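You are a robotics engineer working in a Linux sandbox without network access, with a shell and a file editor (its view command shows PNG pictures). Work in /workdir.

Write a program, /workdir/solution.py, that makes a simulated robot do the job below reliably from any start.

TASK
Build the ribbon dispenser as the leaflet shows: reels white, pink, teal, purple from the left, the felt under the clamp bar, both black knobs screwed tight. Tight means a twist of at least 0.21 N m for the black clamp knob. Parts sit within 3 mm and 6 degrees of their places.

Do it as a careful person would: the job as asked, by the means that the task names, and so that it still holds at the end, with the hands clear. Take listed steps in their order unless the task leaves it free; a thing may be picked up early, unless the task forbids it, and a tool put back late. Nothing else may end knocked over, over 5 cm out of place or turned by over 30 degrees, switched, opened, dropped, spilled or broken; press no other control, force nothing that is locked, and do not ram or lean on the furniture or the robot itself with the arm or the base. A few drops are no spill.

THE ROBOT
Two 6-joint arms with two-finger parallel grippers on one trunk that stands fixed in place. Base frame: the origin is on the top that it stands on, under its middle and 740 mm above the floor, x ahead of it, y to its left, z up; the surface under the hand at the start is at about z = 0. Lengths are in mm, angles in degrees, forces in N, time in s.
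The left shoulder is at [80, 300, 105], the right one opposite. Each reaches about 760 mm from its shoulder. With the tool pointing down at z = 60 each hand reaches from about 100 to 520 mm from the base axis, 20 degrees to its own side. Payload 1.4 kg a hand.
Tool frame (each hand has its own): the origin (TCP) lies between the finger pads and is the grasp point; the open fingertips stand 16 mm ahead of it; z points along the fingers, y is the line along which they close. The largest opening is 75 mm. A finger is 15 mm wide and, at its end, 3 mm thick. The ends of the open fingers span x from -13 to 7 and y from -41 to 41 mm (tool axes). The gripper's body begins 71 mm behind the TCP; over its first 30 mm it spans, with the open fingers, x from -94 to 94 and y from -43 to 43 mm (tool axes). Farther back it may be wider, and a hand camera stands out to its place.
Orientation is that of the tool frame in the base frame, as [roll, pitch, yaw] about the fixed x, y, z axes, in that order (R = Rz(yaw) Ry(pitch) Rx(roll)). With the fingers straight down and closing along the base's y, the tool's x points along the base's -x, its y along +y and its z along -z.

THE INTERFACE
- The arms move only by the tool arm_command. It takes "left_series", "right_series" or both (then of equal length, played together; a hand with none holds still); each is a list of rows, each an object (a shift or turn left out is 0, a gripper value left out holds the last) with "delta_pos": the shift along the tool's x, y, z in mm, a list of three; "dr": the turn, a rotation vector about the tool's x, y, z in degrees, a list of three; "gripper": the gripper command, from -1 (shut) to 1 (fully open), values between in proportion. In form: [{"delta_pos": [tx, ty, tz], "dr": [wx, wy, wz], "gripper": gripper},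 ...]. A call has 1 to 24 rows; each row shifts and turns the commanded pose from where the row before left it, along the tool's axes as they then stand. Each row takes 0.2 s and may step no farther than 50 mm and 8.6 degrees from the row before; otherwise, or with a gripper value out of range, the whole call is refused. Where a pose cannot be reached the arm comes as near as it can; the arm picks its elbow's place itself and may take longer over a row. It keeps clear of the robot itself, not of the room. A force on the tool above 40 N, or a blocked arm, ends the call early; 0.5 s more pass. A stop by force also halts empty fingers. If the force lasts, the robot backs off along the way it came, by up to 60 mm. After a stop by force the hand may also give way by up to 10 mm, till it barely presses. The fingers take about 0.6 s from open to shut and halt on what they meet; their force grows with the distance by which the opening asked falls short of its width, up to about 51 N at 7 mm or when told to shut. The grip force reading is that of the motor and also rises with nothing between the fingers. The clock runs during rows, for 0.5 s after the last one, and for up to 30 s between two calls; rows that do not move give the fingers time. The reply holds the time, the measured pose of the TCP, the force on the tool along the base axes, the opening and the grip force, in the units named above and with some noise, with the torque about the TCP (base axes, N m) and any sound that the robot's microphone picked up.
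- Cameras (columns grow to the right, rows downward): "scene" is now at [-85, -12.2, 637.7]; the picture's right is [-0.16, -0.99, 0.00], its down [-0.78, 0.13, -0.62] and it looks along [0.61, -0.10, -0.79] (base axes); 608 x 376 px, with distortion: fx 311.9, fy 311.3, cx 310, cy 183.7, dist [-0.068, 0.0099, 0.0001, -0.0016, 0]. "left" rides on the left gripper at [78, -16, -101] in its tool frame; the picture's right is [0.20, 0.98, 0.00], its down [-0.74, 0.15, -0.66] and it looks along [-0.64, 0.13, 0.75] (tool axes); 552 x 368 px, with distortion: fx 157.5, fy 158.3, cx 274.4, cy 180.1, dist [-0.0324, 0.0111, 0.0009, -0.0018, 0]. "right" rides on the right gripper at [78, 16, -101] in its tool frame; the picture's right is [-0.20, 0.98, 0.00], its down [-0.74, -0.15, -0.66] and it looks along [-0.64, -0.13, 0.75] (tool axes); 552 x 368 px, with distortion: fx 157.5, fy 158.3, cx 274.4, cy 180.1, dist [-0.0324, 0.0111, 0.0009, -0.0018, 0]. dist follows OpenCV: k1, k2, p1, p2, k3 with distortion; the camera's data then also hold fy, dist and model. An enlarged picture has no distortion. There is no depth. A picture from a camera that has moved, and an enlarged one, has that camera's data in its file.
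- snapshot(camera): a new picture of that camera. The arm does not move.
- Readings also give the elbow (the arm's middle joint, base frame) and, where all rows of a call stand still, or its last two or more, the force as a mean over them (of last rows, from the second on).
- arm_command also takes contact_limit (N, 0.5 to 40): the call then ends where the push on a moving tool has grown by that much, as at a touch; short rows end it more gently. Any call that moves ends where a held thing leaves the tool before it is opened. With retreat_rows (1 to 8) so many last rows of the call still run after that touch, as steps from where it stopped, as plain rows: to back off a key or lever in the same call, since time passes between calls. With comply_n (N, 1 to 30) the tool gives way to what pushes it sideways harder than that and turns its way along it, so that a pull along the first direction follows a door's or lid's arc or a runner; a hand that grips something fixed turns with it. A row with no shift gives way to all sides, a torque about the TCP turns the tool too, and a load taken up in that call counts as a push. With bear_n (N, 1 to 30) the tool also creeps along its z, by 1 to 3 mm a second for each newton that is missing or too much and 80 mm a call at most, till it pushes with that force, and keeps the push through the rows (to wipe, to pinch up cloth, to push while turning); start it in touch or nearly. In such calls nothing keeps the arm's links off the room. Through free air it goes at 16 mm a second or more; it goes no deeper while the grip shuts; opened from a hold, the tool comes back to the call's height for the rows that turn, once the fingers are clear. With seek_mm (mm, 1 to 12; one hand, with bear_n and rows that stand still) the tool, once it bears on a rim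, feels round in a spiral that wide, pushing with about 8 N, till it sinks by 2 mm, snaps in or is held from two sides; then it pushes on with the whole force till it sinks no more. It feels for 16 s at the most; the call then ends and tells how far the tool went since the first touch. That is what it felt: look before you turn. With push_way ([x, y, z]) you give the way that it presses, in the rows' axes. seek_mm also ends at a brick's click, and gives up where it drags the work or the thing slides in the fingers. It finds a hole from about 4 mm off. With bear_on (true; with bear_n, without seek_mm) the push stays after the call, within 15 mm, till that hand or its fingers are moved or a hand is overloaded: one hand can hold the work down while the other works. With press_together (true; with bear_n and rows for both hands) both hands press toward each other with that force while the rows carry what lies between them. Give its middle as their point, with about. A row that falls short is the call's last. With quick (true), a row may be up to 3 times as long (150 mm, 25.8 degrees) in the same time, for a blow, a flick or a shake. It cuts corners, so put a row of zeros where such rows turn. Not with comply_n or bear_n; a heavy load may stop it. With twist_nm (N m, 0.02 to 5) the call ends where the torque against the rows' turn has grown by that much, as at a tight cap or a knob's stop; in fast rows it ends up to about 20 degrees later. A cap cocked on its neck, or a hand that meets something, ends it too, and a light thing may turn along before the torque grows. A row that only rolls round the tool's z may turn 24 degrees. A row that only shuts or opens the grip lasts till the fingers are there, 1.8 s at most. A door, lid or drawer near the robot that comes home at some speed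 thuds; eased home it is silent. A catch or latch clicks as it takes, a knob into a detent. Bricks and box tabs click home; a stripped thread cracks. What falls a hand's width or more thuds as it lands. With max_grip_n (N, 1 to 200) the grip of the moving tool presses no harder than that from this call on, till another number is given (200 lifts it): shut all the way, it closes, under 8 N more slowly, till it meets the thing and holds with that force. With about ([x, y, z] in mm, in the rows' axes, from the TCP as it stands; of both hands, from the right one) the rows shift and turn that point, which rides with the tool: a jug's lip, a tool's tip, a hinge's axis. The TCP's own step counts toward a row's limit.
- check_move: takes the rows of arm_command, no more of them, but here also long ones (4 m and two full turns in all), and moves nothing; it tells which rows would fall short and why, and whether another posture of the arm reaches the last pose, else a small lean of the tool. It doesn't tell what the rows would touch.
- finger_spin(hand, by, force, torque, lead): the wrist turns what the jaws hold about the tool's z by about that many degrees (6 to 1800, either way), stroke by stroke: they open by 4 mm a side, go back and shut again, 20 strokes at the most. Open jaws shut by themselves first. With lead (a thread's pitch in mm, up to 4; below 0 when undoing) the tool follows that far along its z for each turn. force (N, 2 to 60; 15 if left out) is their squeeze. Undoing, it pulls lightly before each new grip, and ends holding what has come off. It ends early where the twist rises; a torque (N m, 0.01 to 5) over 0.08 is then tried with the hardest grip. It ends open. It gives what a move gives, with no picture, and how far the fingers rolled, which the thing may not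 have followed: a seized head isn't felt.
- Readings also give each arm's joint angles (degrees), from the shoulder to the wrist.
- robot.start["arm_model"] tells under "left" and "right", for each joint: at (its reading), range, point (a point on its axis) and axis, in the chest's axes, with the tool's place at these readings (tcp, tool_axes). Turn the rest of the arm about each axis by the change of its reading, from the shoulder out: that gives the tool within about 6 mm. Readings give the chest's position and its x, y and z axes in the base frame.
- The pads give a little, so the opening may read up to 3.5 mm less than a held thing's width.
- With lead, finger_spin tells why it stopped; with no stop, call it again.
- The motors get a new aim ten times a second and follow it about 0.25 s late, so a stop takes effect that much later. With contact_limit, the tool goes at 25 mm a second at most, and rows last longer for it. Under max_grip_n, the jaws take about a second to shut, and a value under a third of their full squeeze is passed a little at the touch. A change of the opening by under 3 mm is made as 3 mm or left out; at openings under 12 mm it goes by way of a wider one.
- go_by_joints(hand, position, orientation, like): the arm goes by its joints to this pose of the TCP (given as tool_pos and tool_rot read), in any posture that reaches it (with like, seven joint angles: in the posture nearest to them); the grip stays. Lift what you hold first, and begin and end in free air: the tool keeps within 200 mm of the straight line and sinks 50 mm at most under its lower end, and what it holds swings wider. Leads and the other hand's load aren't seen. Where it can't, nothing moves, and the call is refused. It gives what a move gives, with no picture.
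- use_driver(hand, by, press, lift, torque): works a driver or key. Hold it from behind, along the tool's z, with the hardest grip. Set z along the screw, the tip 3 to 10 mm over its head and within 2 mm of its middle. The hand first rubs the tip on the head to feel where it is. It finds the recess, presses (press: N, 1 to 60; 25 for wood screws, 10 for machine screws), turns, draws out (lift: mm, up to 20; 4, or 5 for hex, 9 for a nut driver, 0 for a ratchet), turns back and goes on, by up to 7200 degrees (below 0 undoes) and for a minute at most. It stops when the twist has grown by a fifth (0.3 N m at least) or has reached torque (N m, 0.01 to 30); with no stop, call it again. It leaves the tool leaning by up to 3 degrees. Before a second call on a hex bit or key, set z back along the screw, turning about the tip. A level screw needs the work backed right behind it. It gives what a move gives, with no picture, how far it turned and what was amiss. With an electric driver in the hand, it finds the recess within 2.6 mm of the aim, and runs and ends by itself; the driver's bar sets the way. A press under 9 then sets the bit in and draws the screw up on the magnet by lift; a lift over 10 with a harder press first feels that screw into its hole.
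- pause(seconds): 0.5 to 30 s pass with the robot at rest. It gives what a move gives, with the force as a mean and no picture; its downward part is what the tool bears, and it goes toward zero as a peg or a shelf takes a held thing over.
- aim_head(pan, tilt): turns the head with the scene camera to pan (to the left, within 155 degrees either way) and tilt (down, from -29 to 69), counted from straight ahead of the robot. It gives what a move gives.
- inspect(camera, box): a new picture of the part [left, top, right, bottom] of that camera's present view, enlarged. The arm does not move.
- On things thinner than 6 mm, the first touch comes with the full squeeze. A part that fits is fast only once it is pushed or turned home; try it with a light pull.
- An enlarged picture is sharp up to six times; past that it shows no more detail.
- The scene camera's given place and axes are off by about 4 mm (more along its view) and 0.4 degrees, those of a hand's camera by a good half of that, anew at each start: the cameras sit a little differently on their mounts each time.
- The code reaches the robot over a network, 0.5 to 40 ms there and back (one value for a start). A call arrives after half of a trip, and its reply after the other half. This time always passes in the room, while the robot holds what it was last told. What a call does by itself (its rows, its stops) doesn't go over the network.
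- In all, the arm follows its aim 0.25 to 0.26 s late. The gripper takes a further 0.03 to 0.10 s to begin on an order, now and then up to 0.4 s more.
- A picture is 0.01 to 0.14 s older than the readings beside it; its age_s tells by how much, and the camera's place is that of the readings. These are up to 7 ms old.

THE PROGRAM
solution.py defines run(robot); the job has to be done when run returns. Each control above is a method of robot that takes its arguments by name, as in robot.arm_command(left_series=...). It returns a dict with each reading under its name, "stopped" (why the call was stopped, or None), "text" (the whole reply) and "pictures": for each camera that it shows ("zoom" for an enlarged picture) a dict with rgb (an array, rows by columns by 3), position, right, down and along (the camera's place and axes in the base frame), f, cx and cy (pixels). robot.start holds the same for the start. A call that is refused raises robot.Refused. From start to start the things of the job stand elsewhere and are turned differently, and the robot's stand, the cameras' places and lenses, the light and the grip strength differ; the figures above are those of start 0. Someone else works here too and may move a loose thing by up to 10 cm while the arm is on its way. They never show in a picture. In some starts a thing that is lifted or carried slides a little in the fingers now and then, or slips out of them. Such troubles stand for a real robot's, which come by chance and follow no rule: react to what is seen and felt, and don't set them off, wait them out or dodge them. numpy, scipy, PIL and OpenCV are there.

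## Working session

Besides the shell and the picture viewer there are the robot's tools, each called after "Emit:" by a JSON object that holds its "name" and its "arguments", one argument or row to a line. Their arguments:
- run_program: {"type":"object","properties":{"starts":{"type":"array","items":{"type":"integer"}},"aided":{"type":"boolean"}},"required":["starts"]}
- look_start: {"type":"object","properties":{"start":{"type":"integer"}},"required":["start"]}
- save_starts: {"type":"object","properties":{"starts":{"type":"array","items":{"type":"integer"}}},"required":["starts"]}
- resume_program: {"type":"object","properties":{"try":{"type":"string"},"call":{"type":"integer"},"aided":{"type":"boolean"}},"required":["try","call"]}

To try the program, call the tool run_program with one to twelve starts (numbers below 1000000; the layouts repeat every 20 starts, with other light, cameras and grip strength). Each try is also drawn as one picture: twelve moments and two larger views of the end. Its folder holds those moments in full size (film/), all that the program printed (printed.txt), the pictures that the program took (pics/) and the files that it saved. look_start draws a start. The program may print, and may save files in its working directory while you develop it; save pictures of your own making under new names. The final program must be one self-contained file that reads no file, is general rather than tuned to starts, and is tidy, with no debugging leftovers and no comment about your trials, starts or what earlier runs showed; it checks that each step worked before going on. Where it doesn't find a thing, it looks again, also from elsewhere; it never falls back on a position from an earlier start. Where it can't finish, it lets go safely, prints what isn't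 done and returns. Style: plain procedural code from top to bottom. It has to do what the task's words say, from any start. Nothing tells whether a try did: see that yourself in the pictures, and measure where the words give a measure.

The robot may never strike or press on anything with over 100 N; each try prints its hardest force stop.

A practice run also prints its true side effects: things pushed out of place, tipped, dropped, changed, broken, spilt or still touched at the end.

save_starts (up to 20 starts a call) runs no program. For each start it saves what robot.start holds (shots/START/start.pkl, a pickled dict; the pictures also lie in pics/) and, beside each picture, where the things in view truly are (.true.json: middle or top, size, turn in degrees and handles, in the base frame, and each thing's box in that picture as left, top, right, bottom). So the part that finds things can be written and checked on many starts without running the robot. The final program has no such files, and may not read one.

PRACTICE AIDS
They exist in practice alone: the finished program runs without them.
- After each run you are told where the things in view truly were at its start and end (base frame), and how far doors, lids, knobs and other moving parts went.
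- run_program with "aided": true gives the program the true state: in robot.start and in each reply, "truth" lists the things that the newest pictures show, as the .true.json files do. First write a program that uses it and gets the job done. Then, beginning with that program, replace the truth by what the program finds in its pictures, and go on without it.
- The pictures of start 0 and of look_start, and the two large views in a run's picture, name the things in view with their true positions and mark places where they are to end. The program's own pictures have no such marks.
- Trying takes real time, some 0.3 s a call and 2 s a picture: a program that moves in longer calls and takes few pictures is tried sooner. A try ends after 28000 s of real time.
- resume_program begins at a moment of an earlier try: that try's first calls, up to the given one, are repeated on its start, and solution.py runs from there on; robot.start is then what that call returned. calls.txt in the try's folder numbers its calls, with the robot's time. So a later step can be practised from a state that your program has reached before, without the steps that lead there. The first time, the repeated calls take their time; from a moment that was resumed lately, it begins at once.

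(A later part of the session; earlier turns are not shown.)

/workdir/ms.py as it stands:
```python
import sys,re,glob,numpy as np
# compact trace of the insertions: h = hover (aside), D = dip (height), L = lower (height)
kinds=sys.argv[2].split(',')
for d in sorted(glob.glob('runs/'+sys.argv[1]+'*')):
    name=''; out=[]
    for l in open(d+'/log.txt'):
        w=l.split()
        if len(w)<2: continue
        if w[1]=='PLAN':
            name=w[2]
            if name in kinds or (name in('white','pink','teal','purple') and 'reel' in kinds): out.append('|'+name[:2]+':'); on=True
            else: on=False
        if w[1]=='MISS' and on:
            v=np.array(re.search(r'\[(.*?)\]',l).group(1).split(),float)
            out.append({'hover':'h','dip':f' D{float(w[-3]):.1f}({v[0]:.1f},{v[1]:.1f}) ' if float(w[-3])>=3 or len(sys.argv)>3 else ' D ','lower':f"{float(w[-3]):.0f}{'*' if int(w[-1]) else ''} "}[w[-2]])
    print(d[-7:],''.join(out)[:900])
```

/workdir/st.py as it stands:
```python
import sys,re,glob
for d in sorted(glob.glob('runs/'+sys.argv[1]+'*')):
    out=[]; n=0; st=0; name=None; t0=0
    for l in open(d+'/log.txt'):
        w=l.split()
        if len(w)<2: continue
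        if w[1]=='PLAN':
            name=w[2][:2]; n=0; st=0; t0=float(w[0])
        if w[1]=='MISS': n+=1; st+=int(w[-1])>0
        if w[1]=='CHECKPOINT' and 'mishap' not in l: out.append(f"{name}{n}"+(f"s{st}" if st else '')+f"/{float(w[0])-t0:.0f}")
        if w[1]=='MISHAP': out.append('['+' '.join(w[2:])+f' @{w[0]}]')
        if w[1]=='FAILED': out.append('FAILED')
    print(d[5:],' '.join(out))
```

```bash
cd /workdir; python3 st.py 033; python3 ms.py 033 upright | cut -c1-400; python3 ms.py 033 felt,bar,knob | cut -c1-400;  python3 ms.py 033 reel | cut -c1-300; grep -h WORK runs/033*/log.txt | cut -c1-330 | sed "s/'//g; s/upright /u/g; s/knob /k/g"
```

```text
033_start63 fe9/60 ba5/31 kn5/187 kn4/179 up5/32 up3/28 up13/58 up6/36 up7/36 wh6/40 pi6/37 te6/37 pu6/33
033_start65 fe8s1/57 ba6s1/36 kn8/198 kn3/184 up8/41 up5/28 up8/36 up12/52 up6/30 wh7/40 pi7/38 te7/38 pu8/37
033_start66 fe9s1/60 ba10s1/49 kn5/187 kn3/189 up8/45 up29/98 up6/32 up12/47 up7/36 wh7/42 pi13/62 te5/33 pu5/29
033_start67 fe32s5/124 ba18s5/74 kn5/187 kn5/178 up9/46 [upright 5 met something @782.9] up68/221 up5/32 up6/30 up9/36 wh8/46 pi7/38 te7/38 pu7/37
033_start68 fe5/44 ba8/40 kn3/189 kn3/181 up4/33 up5/29 up4/27 up8/36 up5/29 wh8/44 pi7/37 te8/39 pu7/33
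033_start69 fe9/59 ba11s1/50 kn5/188 kn4/185 up8/37 up7/42 up7/36 up7/36 up4/28 wh8/47 [pink does not go in @821.9] [pink does not go in @936.1] [pink does not go in @1069.4] [pink does not go in @1176.9] [pink does not go in @1318.6] [pink does not go in @1428.7] [pink does not go in @1556.6] FAILED
start63 |up:hhh D -0 |up:h D -0 |up:hhhhhh D4.8(-0.6,-0.9) hhhh D 0 |up:hhhh D -0 |up:hhhhh D -0 
start65 |up:hhhhhh D -0 |up:hh D4.4(-0.6,-1.2)  D -0 |up:hhhhhh D3.0(0.6,-0.1) 0 |up:hhh D5.2(0.1,-1.8) h D4.6(-2.1,-1.0)  D4.6(-2.1,-1.1) hhh D -0 |up:hhh D3.7(-0.5,-0.7)  D -0 
start66 |up:hhhhhh D -0 |up:hhhhhh D5.2(-1.4,1.0) hhhhhh D5.3(-1.4,2.2) hhhhhh D5.3(-0.5,2.0) hhhhhh D -0 |up:hhhh D -0 |up:hhhhhh D3.8(1.2,-0.6)  D3.7(1.2,-0.5) hh D 1 |up:hhhhh D 0 
start67 |up:hhhhhh D3.9(-0.3,-0.3)  D -0 |up:hhhhhh D16.4(7.5,-1.2) hhhhhh D15.1(6.4,-0.3) hhhhhh D13.7(6.2,-0.7) hhhhhh D13.3(6.5,-1.4) hhhhhh D13.2(7.6,-0.7) hhhhhh D12.7(6.8,-0.5) hhhhhh D12.3(7.8,-1.8) hhhhhhhhh D5.2(4.3,1.7) hhhhhh D 2 -1 |up:hhh D 0 |up:hhhh D 0 |up:hhhhhh D3.3(-0.2,-0.2)  D 1 
start68 |up:hh D -1 |up:hhh D -0 |up:hh D 0 |up:hhhhhh D 0 |up:hhh D 0 
start69 |up:hhhhhh D 1 |up:hhhhh D -0 |up:hhhhh D 0 |up:hhhhh D -0 |up:hh D 0 
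start63 |fe:hhhhhh D 12 4 |ba:hh D 7 3 |kn:hhh D 6 |kn:hh D 6 
start65 |fe:hhh D 14 13 13 9* |ba:hh D 8 7 1* |kn:hhhhhh D 6 |kn:h D 6 
start66 |fe:hhhh D 15 12 13 8* |ba:hhhhh D 9 7 7 1* |kn:hhh D 6 |kn:h D 7 
start67 |fe:hh D4.3(-0.2,-0.3)  D4.0(-0.1,-0.4) hhh D3.4(0.3,-0.5)  D3.3(0.4,-0.6) h D3.4(0.4,-0.7)  D3.2(0.5,-0.7) hhhh D 16 11 11 12* 12* 12* 13* hhh D 17 12 10 5* |ba:hhh D 9 6 6 7* 7* 7* 8* hh D3.3(0.7,-0.9)  D 8 7 2* |kn:hhh D 6 |kn:hhh D 6 
start68 |fe:hh D 13 8 |ba:hhhhh D 8 3 |kn:h D 5 |kn:h D 6 
start69 |fe:hhh D5.8(0.5,0.1) hh D 11 5 |ba:hhhhhh D 11 7 7 3* |kn:hh D4.0(0.1,1.1)  D 5 |kn:hh D 6 
start63 |wh:hh D 23 14 6 |pi:hh D 23 14 5 |te:hh D 21 12 4 |pu:hh D 25 16 7 
start65 |wh:hh D 27 20 11 7 |pi:hh D 26 20 12 5 |te:hhh D 23 15 7 |pu:hhh D 27 18 10 4 
start66 |wh:hhh D 22 13 6 |pi:hhh D4.6(-0.0,6.9) h D4.4(-0.1,7.0)  D4.5(0.5,4.5) hh D 22 14 7 |te:h D 22 14 6 |pu:h D 21 12 5 
start67 |wh:hhh D 26 18 12 7 |pi:hh D 26 17 10 6 |te:hh D 27 17 9 7 |pu:hhh D 22 12 5 
start68 |wh:hhhh D 25 17 6 |pi:hh D 27 20 13 7 |te:hhh D 26 19 11 6 |pu:hh D 27 18 11 6 
start69 |wh:hhhh D 21 12 5 |pi:hh D5.5(0.2,1.8) h D5.8(0.1,4.1) hh D5.1(0.4,5.5) h D5.3(0.5,4.7) h D5.5(0.7,4.3) h D5.1(0.0,2.8) hh D5.5(0.6,2.4) h D5.1(1.0,2.6) hh D5.6(0.6,3.5) hh D5.5(0.6,4.1) hh D5.5(0.5,4.1) h D5.6(0.1,4.3) hh D5.7(0.7,2.8) hh D5.5(1.5,2.6) h D5.7(0.7,2.7) hh D5.5(0.8,2.2) |pi:
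 813.7 WORK {base: 0.85, felt: 1.0, bar: 0.98, k1: 0.88, k2: 0.85, u1: 0.96, u2: 0.96, u3: 0.92, u4: 0.93, u5: 0.95, white: 0.7, teal: 0.92, purple: 0.95, pink: 0.97}
 835.0 WORK {base: 0.93, felt: 1.0, bar: 0.99, k1: 0.83, k2: 0.83, u1: 0.94, u2: 0.94, u3: 0.81, u4: 0.95, u5: 0.95, white: 0.74, pink: 0.99, teal: 0.97, purple: 0.99}
 927.9 WORK {base: 0.94, felt: 1.0, bar: 0.99, k1: 0.78, k2: 0.85, u1: 0.94, u2: 0.92, u3: 0.95, u4: 0.93, u5: 0.95, white: 0.84, pink: 0.97, teal: 0.89, purple: 0.98}
1108.2 WORK {base: 0.96, felt: 1.0, bar: 1.0, k1: 0.88, k2: 0.86, u1: 0.9, u2: 0.95, u3: 0.97, u4: 0.95, u5: 0.95, white: 0.84, pink: 0.98, teal: 0.92, purple: 0.96}
 779.0 WORK {base: 0.9, felt: 1.0, bar: 0.99, k1: 0.84, k2: 0.89, u1: 0.93, u2: 0.96, u3: 0.95, u4: 0.89, u5: 0.97, white: 0.83, pink: 0.99, teal: 0.96, purple: 0.96}
```

```bash
cd /workdir && grep -E "FINAL (up|wh)|CHECKPOINT white" runs/033_start69/log.txt; awk '/CHECKPOINT white/{f=1} f' runs/033_start69/log.txt | grep -E "shot|MISS|GRIP|HELD|PLAN" | head -22 | tr '\n' ' ' | cut -c1-1500; echo; awk '/PLAN upright 5/{f=1} f' runs/033_start67/log.txt | grep -E "send|MISS|GRIP|HELD|PLAN" | head -42 | sed 's/\["left joints allow[^"]*"//' | cut -c1-200
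```

```text
 531.7 FINAL upright 5 [ 0.26  0.27 -0.53 -0.03  0.58 -0.04] 0.86
 573.7 FINAL upright 4 [-0.05  0.17 -0.77 -0.1   0.04  0.03] 0.83
 609.8 FINAL upright 3 [ 0.1   0.13 -0.77  0.03  0.68  0.08] 0.87
 645.4 FINAL upright 1 [-0.21 -0.07 -0.41  0.07  0.4  -0.4 ] 0.9
 673.5 FINAL upright 2 [ 0.24 -0.32  0.25  0.06 -0.01  0.01] 0.9
 720.4 FINAL white [ 0.42  1.29 -0.23  0.    0.   -0.42] 0.85
 720.4 CHECKPOINT white
 720.4 PLAN pink 0.0 right tilt 25 pick [  0.51 -25.     2.18]  726.0    shot 220  726.0    shot 221  728.6    shot 222  731.5    shot 223  731.5 GRIP pink [ 0.56  0.25  0.94 -0.02  0.16  0.06]  734.7    shot 224  734.7 HELD pink [ 0.03  0.23  1.68  0.78 -0.43  0.03]  739.8    shot 225  739.8    shot 226  739.8    shot 227  743.3    shot 228  743.3 MISS [ 1.    0.46 -4.25 -0.99  0.48  0.19] 0.5 hover 0  746.2    shot 229  746.2 MISS [-0.42 -1.1  -1.06 -0.03  0.37  0.03] 0.9 hover 0  749.8    shot 230  749.8 MISS [ 0.19  1.79  5.45  0.5  -0.4  -0.22] 5.5 dip 0  752.6    shot 231  755.1    shot 232  755.1 MISS [ 1.3   0.18 -0.69 -0.07  0.27 -0.06] 0.8 hover 0  758.7    shot 233  758.7 MISS [ 0.07  4.1   5.64  0.45 -0.77  0.15] 5.8 dip 0 

 621.9 PLAN upright 5 0.0 left tilt 25 pick [ -1.18 -24.96  -5.49]
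 626.2 send left 17 at [405.43 195.   114.79] lag [ 3.51 -2.69  0.42 -0.79 -0.28 -0.6 ] F [2.4, -2.1, 3.1] w 28.1  ]
 628.2 send left 4 at [409.35 190.81  94.83] lag [ 3.66 -1.94 -3.5  -0.39  0.21 -0.81] F [0.5, -0.6, 1.7] w 28.1  ]
 628.9 send left 1 at [409.65 190.81  89.63] lag [ 3.44 -1.03 -2.3  -0.24  0.27 -0.63] F [-6.8, 2.7, -1.4] w 28.1  ]
 630.3 send left 3 at [410.25 192.38  69.36] lag [ 2.62 -1.93 -2.67 -0.11  0.24 -0.58] F [0.5, -1.4, 1.9] w 28.1  ]
 631.0 send left 1 at [409.26 192.59  68.15] lag [ 2.64 -2.97 -1.88 -0.06  0.02 -0.56] F [5.6, -2.7, 2.8] w 28.1  ]
 631.8 send left 1 at [408.75 191.61  68.15] lag [ 3.15 -3.03 -1.07 -0.38 -0.12 -0.4 ] F [-1.2, 1.2, -1.2] w 28.1  ]
 632.8 send left 1 at [408.3  191.31  68.26] lag [ 2.98 -3.17  1.15 -0.3  -0.4  -0.46] F [7.0, -1.9, 1.3] w 28.1  ]
 633.5 send left 1 at [407.49 190.32  69.55] lag [ 3.63 -2.33  2.08 -0.22 -0.57 -0.42] F [1.0, 0.4, -0.8] w 28.1  ]
 634.4 send left 1 at [407.38 190.42  70.95] lag [ 4.4  -1.59  1.61 -0.14 -0.65 -0.37] F [7.1, -2.2, 0.6] w 28.1  ]
 634.4 GRIP upright 5 [ 0.57 -0.67 -0.77  0.09  0.09  0.01]
 636.6 send left 4 at [405.91 192.08  97.19] lag [ 5.8  -3.19  5.31 -0.48 -0.97 -0.63] F [-0.3, 0.5, -2.4] w 11.3  ]
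 636.6 HELD upright 5 [-0.01  0.05 -2.36 -0.03  0.83 -0.2 ]
 640.8 send left 17 at [ 353.13 -103.33  118.66] lag [ -1.27  -7.51 -14.6   -1.06   1.74  -0.44] F [-6.5, 10.0, 0.2] w 11.2  ]
 643.9 send left 8 at [364.51 -99.43 113.51] lag [-17.06 -18.37 -34.74  -0.95   5.91  -1.2 ] F [-4.9, 8.8, 7.4] w 11.2  ]
 643.9 MISS [23.99 11.7  20.45 -0.04 -5.1   0.91] 34.4 hover 0
 646.7 send left 10 at [363.84 -98.84 113.97] lag [-32.72 -29.59 -55.18  -1.39   9.34  -2.29] F [3.9, 4.1, 17.7] w 11.2  ]
 646.7 MISS [21.69 10.28 20.5  -1.92 -4.55  0.82] 31.1 hover 0
 649.5 send left 10 at [ 355.4  -111.25   98.81] lag [-39.51 -28.94 -60.39  -0.69  10.85  -2.27] F [0.3, 7.7, 16.9] w 11.2  ]
 649.5 MISS [ 7.18 -1.36  5.89 -0.44  0.56  0.14] 10.3 hover 0
 651.8 send left 7 at [ 353.91 -110.98   98.84] lag [-45.22 -28.18 -66.08   0.13  10.87  -2.82] F [3.3, 6.1, 19.8] w 11.2  ]
 651.8 MISS [ 7.87 -1.21  5.91 -0.73 -1.08  0.5 ] 11.3 hover 0
 654.0 send left 7 at [ 352.52 -110.94   98.96] lag [-50.06 -27.56 -72.13   0.71  12.57  -3.27] F [4.7, 7.1, 21.4] w 11.2  ]
 654.0 MISS [ 7.63 -1.18  6.01 -0.61 -2.    0.38] 10.9 hover 0
 656.2 send left 7 at [ 352.04 -110.6    97.07] lag [-54.63 -27.3  -76.4    0.82  13.9   -3.45] F [5.4, 5.9, 24.2] w 11.2  ]
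 656.2 MISS [ 7.41 -1.28  5.78 -0.28 -1.72  0.32] 10.6 hover 0
 658.0 send left 5 at [ 351.59 -110.66   97.78] lag [-58.9  -26.87 -90.91   1.44  15.59  -3.42] F [3.6, 7.5, 26.8] w 11.2  ]
 658.0 MISS [ 7.46 -1.18 15.26 -0.62 -2.18 -0.03] 16.4 dip 0
 660.7 send left 9 at [ 352.83 -111.41  101.06] lag [-54.13 -27.1  -77.6    1.14  13.87  -3.19] F [1.0, 11.6, 21.5] w 11.2  ]
 662.9 send left 7 at [ 350.88 -110.23   96.46] lag [-57.96 -27.1  -81.45   1.43  15.02  -3.34] F [4.8, 6.4, 24.6] w 11.2  ]
 662.9 MISS [ 9.26 -1.14  5.53 -0.48 -3.03  0.2 ] 13.3 hover 0
 665.1 send left 7 at [ 352.68 -110.56   97.38] lag [-64.43 -26.8  -86.58   2.    16.65  -3.62] F [4.3, 9.0, 25.3] w 11.2  ]
 665.1 MISS [ 9.19 -1.05  5.07 -0.7  -1.89  0.15] 13.2 hover 0
 667.4 send left 7 at [ 352.31 -110.67   94.8 ] lag [-70.71 -26.44 -89.05   2.53  17.84  -3.31] F [3.2, 12.6, 25.2] w 11.2  ]
 667.4 MISS [ 8.74 -1.1   4.84 -0.64 -1.5  -0.27] 12.5 hover 0
 669.6 send left 7 at [ 351.94 -110.84   94.5 ] lag [-76.77 -25.92 -91.24   3.    18.66  -3.16] F [3.4, 15.2, 23.9] w 11.2  ]
 669.6 MISS [ 7.53 -1.09  4.71 -0.72 -0.87 -0.18] 10.8 hover 0
 671.8 send left 7 at [ 350.48 -110.95   96.74] lag [-81.44 -25.29 -95.64   3.81  19.52  -3.07] F [5.5, 12.9, 27.0] w 11.2  ]
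 671.8 MISS [ 6.27 -1.03  4.73 -0.87 -1.01 -0.12] 9.0 hover 0
 674.5 send left 7 at [ 356.43 -107.49  107.93] lag [ -92.28  -27.91 -110.97    4.78   22.24   -3.48] F [-5.8, 12.0, 0.7] w 11.1  ]
 674.5 MISS [ 6.9  -0.41  5.01 -0.92 -1.93  0.04] 9.9 hover 0
 676.1 send left 4 at [ 350.26 -107.32   97.05] lag [ -97.02  -30.53 -125.16    5.09   22.78   -3.76] F [2.2, -0.1, 11.2] w 11.1  ]
```

```bash
cd /workdir && wc -l src/*.py && cat src/0_head.py src/1_dbg.py src/a_geom.py src/b_parts.py
```

```text
    9 src/0_head.py
   19 src/1_dbg.py
  145 src/a_geom.py
  116 src/b_parts.py
  181 src/c_fit.py
  153 src/d_arm.py
  111 src/e_look.py
  141 src/f_route.py
  294 src/g_handle.py
   78 src/h_screw.py
  217 src/i_find.py
  115 src/j_main.py
 1579 total
"""Builds the ribbon dispenser."""
import cv2
import numpy as np
from scipy.spatial import ConvexHull
from scipy.spatial.transform import Rotation

SPACING = 1.5


import os, pickle, time  # DBG
np.set_printoptions(precision=2, suppress=True, linewidth=250)  # DBG
def log(job, *a):  # DBG
    with open('log.txt', 'a') as f: print(f"{job['reply']['t']:6.1f}", *a, file=f)  # DBG
def shot(job, view, bodies, others):  # DBG
    n = job['nshot'] = job.get('nshot', 0) + 1  # DBG
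    im = (255 * (view['rgb'][:, :, ::-1] / 255.) ** 0.75).astype(np.uint8)  # DBG
    for b in bodies:  # DBG
        px, nr, w, _ = visible_edges(job['frames'], view, b, others)  # DBG
        if not len(px): continue  # DBG
        m, c = match_edges(view, px, nr, 2)  # DBG
        for p, mm, cc in zip(px, m, c): cv2.circle(im, tuple(int(v) for v in np.round(p * 16)), 10, (0, 255, 0) if abs(mm) < 1.3 and cc > 0.15 else (0, 0, 255), -1, cv2.LINE_AA, 4)  # DBG
    os.makedirs('o', exist_ok=True); cv2.imwrite(f'o/{n:03d}.jpg', im)  # DBG
    pickle.dump(dict(view={k: v for k, v in view.items() if k not in ('smooth', 'distances', 'rgb')}, png=cv2.imencode('.png', view['rgb'])[1], frames=job['frames'], holder=job['holder'], arms=job['arms']), open(f'o/{n:03d}.pkl', 'wb'))  # DBG
    log(job, '   shot', n)  # DBG
def checkpoint(job, name):  # DBG
    pickle.dump({k: v for k, v in job.items() if k not in ('robot', 'reply', 'mishaps')}, open(f'cp_{name}.pkl', 'wb')); log(job, 'CHECKPOINT', name)  # DBG
def restore(robot, path):  # DBG
    job = pickle.load(open('/workdir/runs/' + path, 'rb')); job['robot'] = robot; job['mishaps'] = (Failed, robot.Refused); job['nshot'] = 0; take_reading(job, robot.start); return job  # DBG
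# ---------------------------------------------------------------- poses

def pose(position=(0, 0, 0), x=0.0, y=0.0, z=0.0):
    """A 4x4 pose: turned about the fixed x, y and z axes (degrees), then shifted."""
    T = np.eye(4)
    T[:3, :3] = Rotation.from_euler("xyz", [x, y, z], degrees=True).as_matrix()
    T[:3, 3] = position
    return T


def inv(T):
    return np.linalg.inv(T)


def carry(T, points):
    return np.asarray(points, float) @ T[:3, :3].T + T[:3, 3]


def moved(T, shift):
    """T shifted along the axes that it is given in."""
    return pose(shift) @ T


def nudged(T, step):
    """T shifted and turned in its own axes by [mm, mm, mm, degrees, degrees, degrees]."""
    D = np.eye(4)
    D[:3, :3] = cv2.Rodrigues(np.radians(np.asarray(step[3:], float)))[0]
    D[:3, 3] = step[:3]
    return T @ D


def step_between(A, B):
    """The step that nudges A to B."""
    D = inv(A) @ B
    return np.r_[D[:3, 3], Rotation.from_matrix(D[:3, :3]).as_rotvec(degrees=True)]


def heading(T):
    return np.degrees(np.arctan2(T[1, 0], T[0, 0]))


def lean(T):
    return np.degrees(np.arccos(np.clip(T[2, 2], -1, 1)))


def unit(v):
    v = np.asarray(v, float)
    return v / (np.linalg.norm(v, axis=-1, keepdims=True) + 1e-12)


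# ---------------------------------------------------------------- shapes
# A shape lists edge samples, round sides (whose outline depends on the viewer) and convex solids (which hide
# what lies behind them). An edge sample is a row: point, tangent, the normals of its two faces, weight.

def edge(a, b, face1, face2, weight=1.0, margin=0.7):
    a, b = np.asarray(a, float), np.asarray(b, float)
    length = np.linalg.norm(b - a)
    count = max(2, int(length / SPACING))
    along = np.linspace(margin, length - margin, count)[:, None]
    rest = np.r_[unit(b - a), unit(face1), unit(face2), weight]
    return np.c_[a + along * unit(b - a), np.tile(rest, (count, 1))]


def ring(centre, radius, face, hole=False, weight=1.0):
    """A circular edge of a flat face with the normal `face`."""
    face = unit(face)
    u = unit(np.cross(face, np.roll(face, 1)))
    count = max(20, int(2 * np.pi * radius / SPACING))
    angle = np.arange(count)[:, None] * 2 * np.pi / count
    out = np.cos(angle) * u + np.sin(angle) * np.cross(face, u)
    faces = np.tile(face, (count, 1))
    return np.c_[centre + radius * out, np.cross(face, out), faces, faces if hole else out, np.full(count, weight)]


def solid(points):
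    """The bounding planes and corners of the convex hull of points."""
    points = np.asarray(points, float)
    planes = ConvexHull(points).equations
    return planes[np.unique(planes.round(4), axis=0, return_index=True)[1]], points


def prism(outline, low, high, axis):
    """The two copies of a flat outline at low and high along axis."""
    outline = np.asarray(outline, float)
    return [np.insert(outline, axis, level, axis=1) for level in (low, high)]


def prism_edges(outline, low, high, axis, weights=(1.0, 1.0), ribs=()):
    """The edges of a prism: both outlines and the ribs at the listed corners. The outline runs anticlockwise."""
    outline = np.asarray(outline, float)
    run = np.roll(outline, -1, axis=0) - outline
    sides = np.insert(np.c_[run[:, 1], -run[:, 0]], axis, 0, axis=1)
    ends = prism(outline, low, high, axis)
    rows = [edge(ends[0][i], ends[1][i], sides[i - 1], sides[i]) for i in ribs]
    for corners, sign, weight in zip(ends, (-1, 1), weights):
        for i in range(len(outline) if weight else 0):
            rows.append(edge(corners[i - 1], corners[i], sign * np.eye(3)[axis], sides[i - 1], weight))
    return rows


def rectangle(half_x, half_y, x=0.0, y=0.0):
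    return np.array([(-half_x, -half_y), (half_x, -half_y), (half_x, half_y), (-half_x, half_y)]) + (x, y)


def circle(radius, x=0.0, y=0.0, count=20):
    angle = np.arange(count) * 2 * np.pi / count
    return np.c_[x + radius * np.cos(angle), y + radius * np.sin(angle)]


def shape(edges=(), solids=(), rounds=()):
    return {"edges": np.vstack([np.zeros((0, 13)), *edges]), "rounds": list(rounds),
            "solids": [solid(np.vstack(points)) for points in solids]}


def outline_samples(form, eye):
    """The edge samples of a shape that face a viewer at eye (in the shape's axes)."""
    rows = [form["edges"]]
    for start, end, radius, weight in form["rounds"]:
        axis = unit(np.subtract(end, start))
        toward = eye - start - axis * np.dot(eye - start, axis)
        distance = np.linalg.norm(toward)
        if distance > 1.5 * radius:
            toward, cosine = toward / distance, radius / distance
            for sign in (-1, 1):
                out = cosine * toward + sign * np.sqrt(1 - cosine ** 2) * np.cross(axis, toward)
                rows.append(edge(start + radius * out, end + radius * out, toward, -toward, weight, 0.3))
    rows = np.vstack(rows)
    sight = unit(eye - rows[:, :3])
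    facing = np.c_[np.sum(sight * rows[:, 6:9], axis=1), np.sum(sight * rows[:, 9:12], axis=1)]
    rows = rows.copy()
    crease = (facing.min(axis=1) > 0) & (np.sum(rows[:, 6:9] * rows[:, 9:12], axis=1) < 0.99)
    rows[crease, 12] *= 0.4
    return rows[facing.max(axis=1) > 0.03]


def hidden_by(planes, eye, points, grown):
    """Which sight lines from eye to points pass through a convex solid, grown by so many mm."""
    start = planes[:, :3] @ eye + planes[:, 3] - grown
    slope = (points - eye) @ planes[:, :3].T
    crossing = -start / np.where(np.abs(slope) < 1e-9, 1e-9, slope)
    enter = np.where(slope < 0, crossing, 0).max(axis=1)
    leave = np.where(slope >= 0, crossing, 1).min(axis=1)
    return np.maximum(enter, 0) < np.minimum(leave, 1)


# ---------------------------------------------------------------- the parts (mm)
# Every part's x points away from the robot and its y to the left, as the part sits in the finished dispenser.

UP = np.array([0.0, 0.0, 1.0])
BASE_TOP, SLOT_X, SLOT_PITCH = 24.0, 29.8, 43.4
STUD_X, STUD_Y, STUD_TOP = -54.2, 104.0, 50.0
THICKNESS = {"felt": 5.0, "bar": 8.0}
CLAMP_TOP = BASE_TOP + THICKNESS["felt"] + THICKNESS["bar"]
TAB, UPRIGHT_TOP, AXLE_HEIGHT = 12.0, 78.0, 59.0
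KNOB_HEIGHT, REEL_RADIUS = 13.0, 26.0
BOARD_TOP, BATTEN_TOP = 8.0, 16.0
BOARDS = ("base", "rack", "tray")
REEL_ORDER = ("white", "pink", "teal", "purple")
PARTS = ("felt", "bar", "knob 1", "knob 2", *(f"upright {k}" for k in range(1, 6)), *REEL_ORDER)

# The leaflet's steps: what is put in, and its seat on the base.
STEPS = [("felt", pose((STUD_X, 0, BASE_TOP))), ("bar", pose((STUD_X, 0, BASE_TOP + THICKNESS["felt"]))),
         *(("knob", pose((STUD_X, y, CLAMP_TOP))) for y in (STUD_Y, -STUD_Y)),
         *(("upright", pose((SLOT_X, k * SLOT_PITCH, BASE_TOP - TAB))) for k in range(-2, 3)),
         *((name, pose((SLOT_X, (1.5 - k) * SLOT_PITCH, BASE_TOP - TAB + AXLE_HEIGHT))) for k, name in enumerate(REEL_ORDER))]

# How far a seated part can be from its seat (mm along and degrees about x, y, z).
PLAY = {"felt": (1, 1, 0.5, 0.2, 1, 0.4), "bar": (0.5, 0.5, 0.3, 0.1, 0.3, 0.2), "knob": (0.3, 0.3, 0.3, 0.5, 0.5, 0.1),
        "upright": (0.4, 0.3, 0.1, 1.5, 0.5, 0.4), "reel": (0.7, 1, 0.5, 2, 0.1, 2)}


def base_shape():
    outline = rectangle(77.15, 124.65)
    edges, rounds = prism_edges(outline, 0, BASE_TOP, 2, (0, 0.4)), []
    for k in range(-2, 3):
        rim = prism(rectangle(30.3, 6.3, SLOT_X, k * SLOT_PITCH), 0, BASE_TOP, 2)[1]
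        edges += [edge(rim[i - 1], rim[i], UP, UP) for i in range(4)]
    for side in (-1, 1):
        tip = np.array([STUD_X, side * STUD_Y, STUD_TOP])
        edges.append(ring(tip, 2.0, UP, hole=True, weight=0.5))
        rounds.append((tip - 12 * UP, tip - 2 * UP, 3.0, 2.0))
    return shape(edges, [prism(outline, 0, BASE_TOP, 2)], rounds)


def strip_shape(thickness):
    outline = rectangle(11, 118)
    edges = prism_edges(outline, 0, thickness, 2, (0.7, 1), range(4))
    edges += [ring((0, side * STUD_Y, thickness), 3.7, UP, hole=True, weight=2) for side in (-1, 1)]
    return shape(edges, [prism(outline, 0, thickness, 2)])


def upright_shape():
    half = [(29.75, 0), (29.75, 12.45), (39.7, 12.45), (39.7, 44.7), (21.85, UPRIGHT_TOP), (9, UPRIGHT_TOP), (4.1, 70), (4.1, 55.5)]
    mirrored = [(-x, z) for x, z in half[::-1]]
    pieces = [half[:2] + mirrored[-2:], half[2:4] + [(33.9, 55.5), (-33.9, 55.5)] + mirrored[-4:-2], half[3:], mirrored[:5]]
    return shape(prism_edges(half + mirrored, -5.84, 5.84, 1, ribs=range(16)), [prism(p, -5.84, 5.84, 1) for p in pieces])


def reel_shape():
    axis = np.array([0.0, 1.0, 0.0])
    edges, rounds = [], [(-10 * axis, 10 * axis, 23.4, 1.0)]
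    solids = [prism(circle(23.4), -13.5, 13.5, 1)]
    for out in (axis, -axis):
        edges += [ring(15.1 * out, REEL_RADIUS, out), ring(13.5 * out, REEL_RADIUS, -out, weight=0.7)]
        rounds.append((15.5 * out, 20 * out, 3.4, 1.0))
        solids.append(prism(circle(REEL_RADIUS, count=32), 13.5 * out[1], 15.1 * out[1], 1))
    return shape(edges, solids, rounds)


def knob_shape():
    top = KNOB_HEIGHT * UP
    edges = [ring(top, 13.6, UP), ring(0 * UP, 13.6, -UP, weight=0.6), ring(top, 3.27, UP, hole=True, weight=2)]
    return shape(edges, [prism(circle(13.6), 0, KNOB_HEIGHT, 2)], [(0 * UP, top, 13.6, 1.0)])


def rack_shape():
    """The board on which the strips lie, on battens, and the uprights stand, in a slotted block."""
    board, block = rectangle(115, 134.7), rectangle(45, 110, 55)
    edges = prism_edges(board, 0, BOARD_TOP, 2, (0, 0.5))
    edges[2][:, 12] *= 0.2
    return shape(edges, [prism(board, 0, BOARD_TOP, 2), prism(block, 0, 16, 2)])


def tray_shape():
    board = rectangle(100, 125)
    return shape(prism_edges(board, 0, BOARD_TOP, 2, (0, 0.5)), [prism(board, 0, BOARD_TOP, 2)])


def finger_shape(side):
    """A finger, with y counted from its pad."""
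    flip, near = np.array([1, side, 1.0]), (1, 0, 0)
    lines = [((5.7, 3.45, 13), (5.75, 7.7, -11)), ((5.95, 9.2, -15.5), (5.8, 24, -50.5)), ((-10.5, 0.25, 10.9), (-32, 1.05, -13.4))]
    edges = [edge(flip * start, flip * end, near, near) for start, end in lines]
    levels = [(16, -7, 0.2, 3), (-13, -37, 1.2, 7.5), (-53, -85, 2.5, 25), (-72, -92, 3, 25)]
    slices = [flip * [(x, y, z) for x in (far, 5.7) for y in (inner, outer)] for z, far, inner, outer in levels]
    return shape(edges, [slices[:2], slices[1:]])


def camera_shape(side):
    """The hand's camera on its stalk."""
    stalk = [prism(rectangle(7, 7, 90, -18 * side), -130, -120, 2)[0], prism(rectangle(7, 7, -12), -165, -145, 2)[0]]
    return shape(solids=[prism(rectangle(17, 15, 87, -18 * side), -128, -98, 2), stalk])


SHAPES = {"base": base_shape(), "felt": strip_shape(THICKNESS["felt"]), "bar": strip_shape(THICKNESS["bar"]),
          "upright": upright_shape(), "reel": reel_shape(), "knob": knob_shape(), "rack": rack_shape(),
          "tray": tray_shape()}
STUDS_AND_BACKDROP = shape(solids=[*(prism(circle(3, STUD_X, y, 4), 0, STUD_TOP, 2) for y in (-STUD_Y, STUD_Y)),
                                   prism([(155, 0), (500, 0), (500, 270), (350, 270)], -220, 220, 1),
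                                   prism(rectangle(150, 600, 330), 0, 75, 2)])
SIDE = {"left": 1, "right": -1}
FINGERS = {side: finger_shape(side) for side in (-1, 1)}
PALM = shape(solids=[prism(rectangle(51, 45, -44), -101, -66, 2), prism(circle(36, -44, count=12), -250, -100, 2)])
SHOULDER_X, SHOULDER_Y = 60.0, 300.0
FEET = shape(solids=[prism(circle(60, count=8), 0, 60, 2),
                     *(prism(rectangle(37, 101, SHOULDER_X, y), 0, 5, 2) for y in (-SHOULDER_Y, SHOULDER_Y))])
SHOULDERS = shape(solids=[prism(circle(38, SHOULDER_X, y, 12), 0, 30, 2) + prism(circle(62, SHOULDER_X, y, 12), 75, 140, 2)
                          for y in (-SHOULDER_Y, SHOULDER_Y)])
CAMERAS = {hand: camera_shape(side) for hand, side in SIDE.items()}
```

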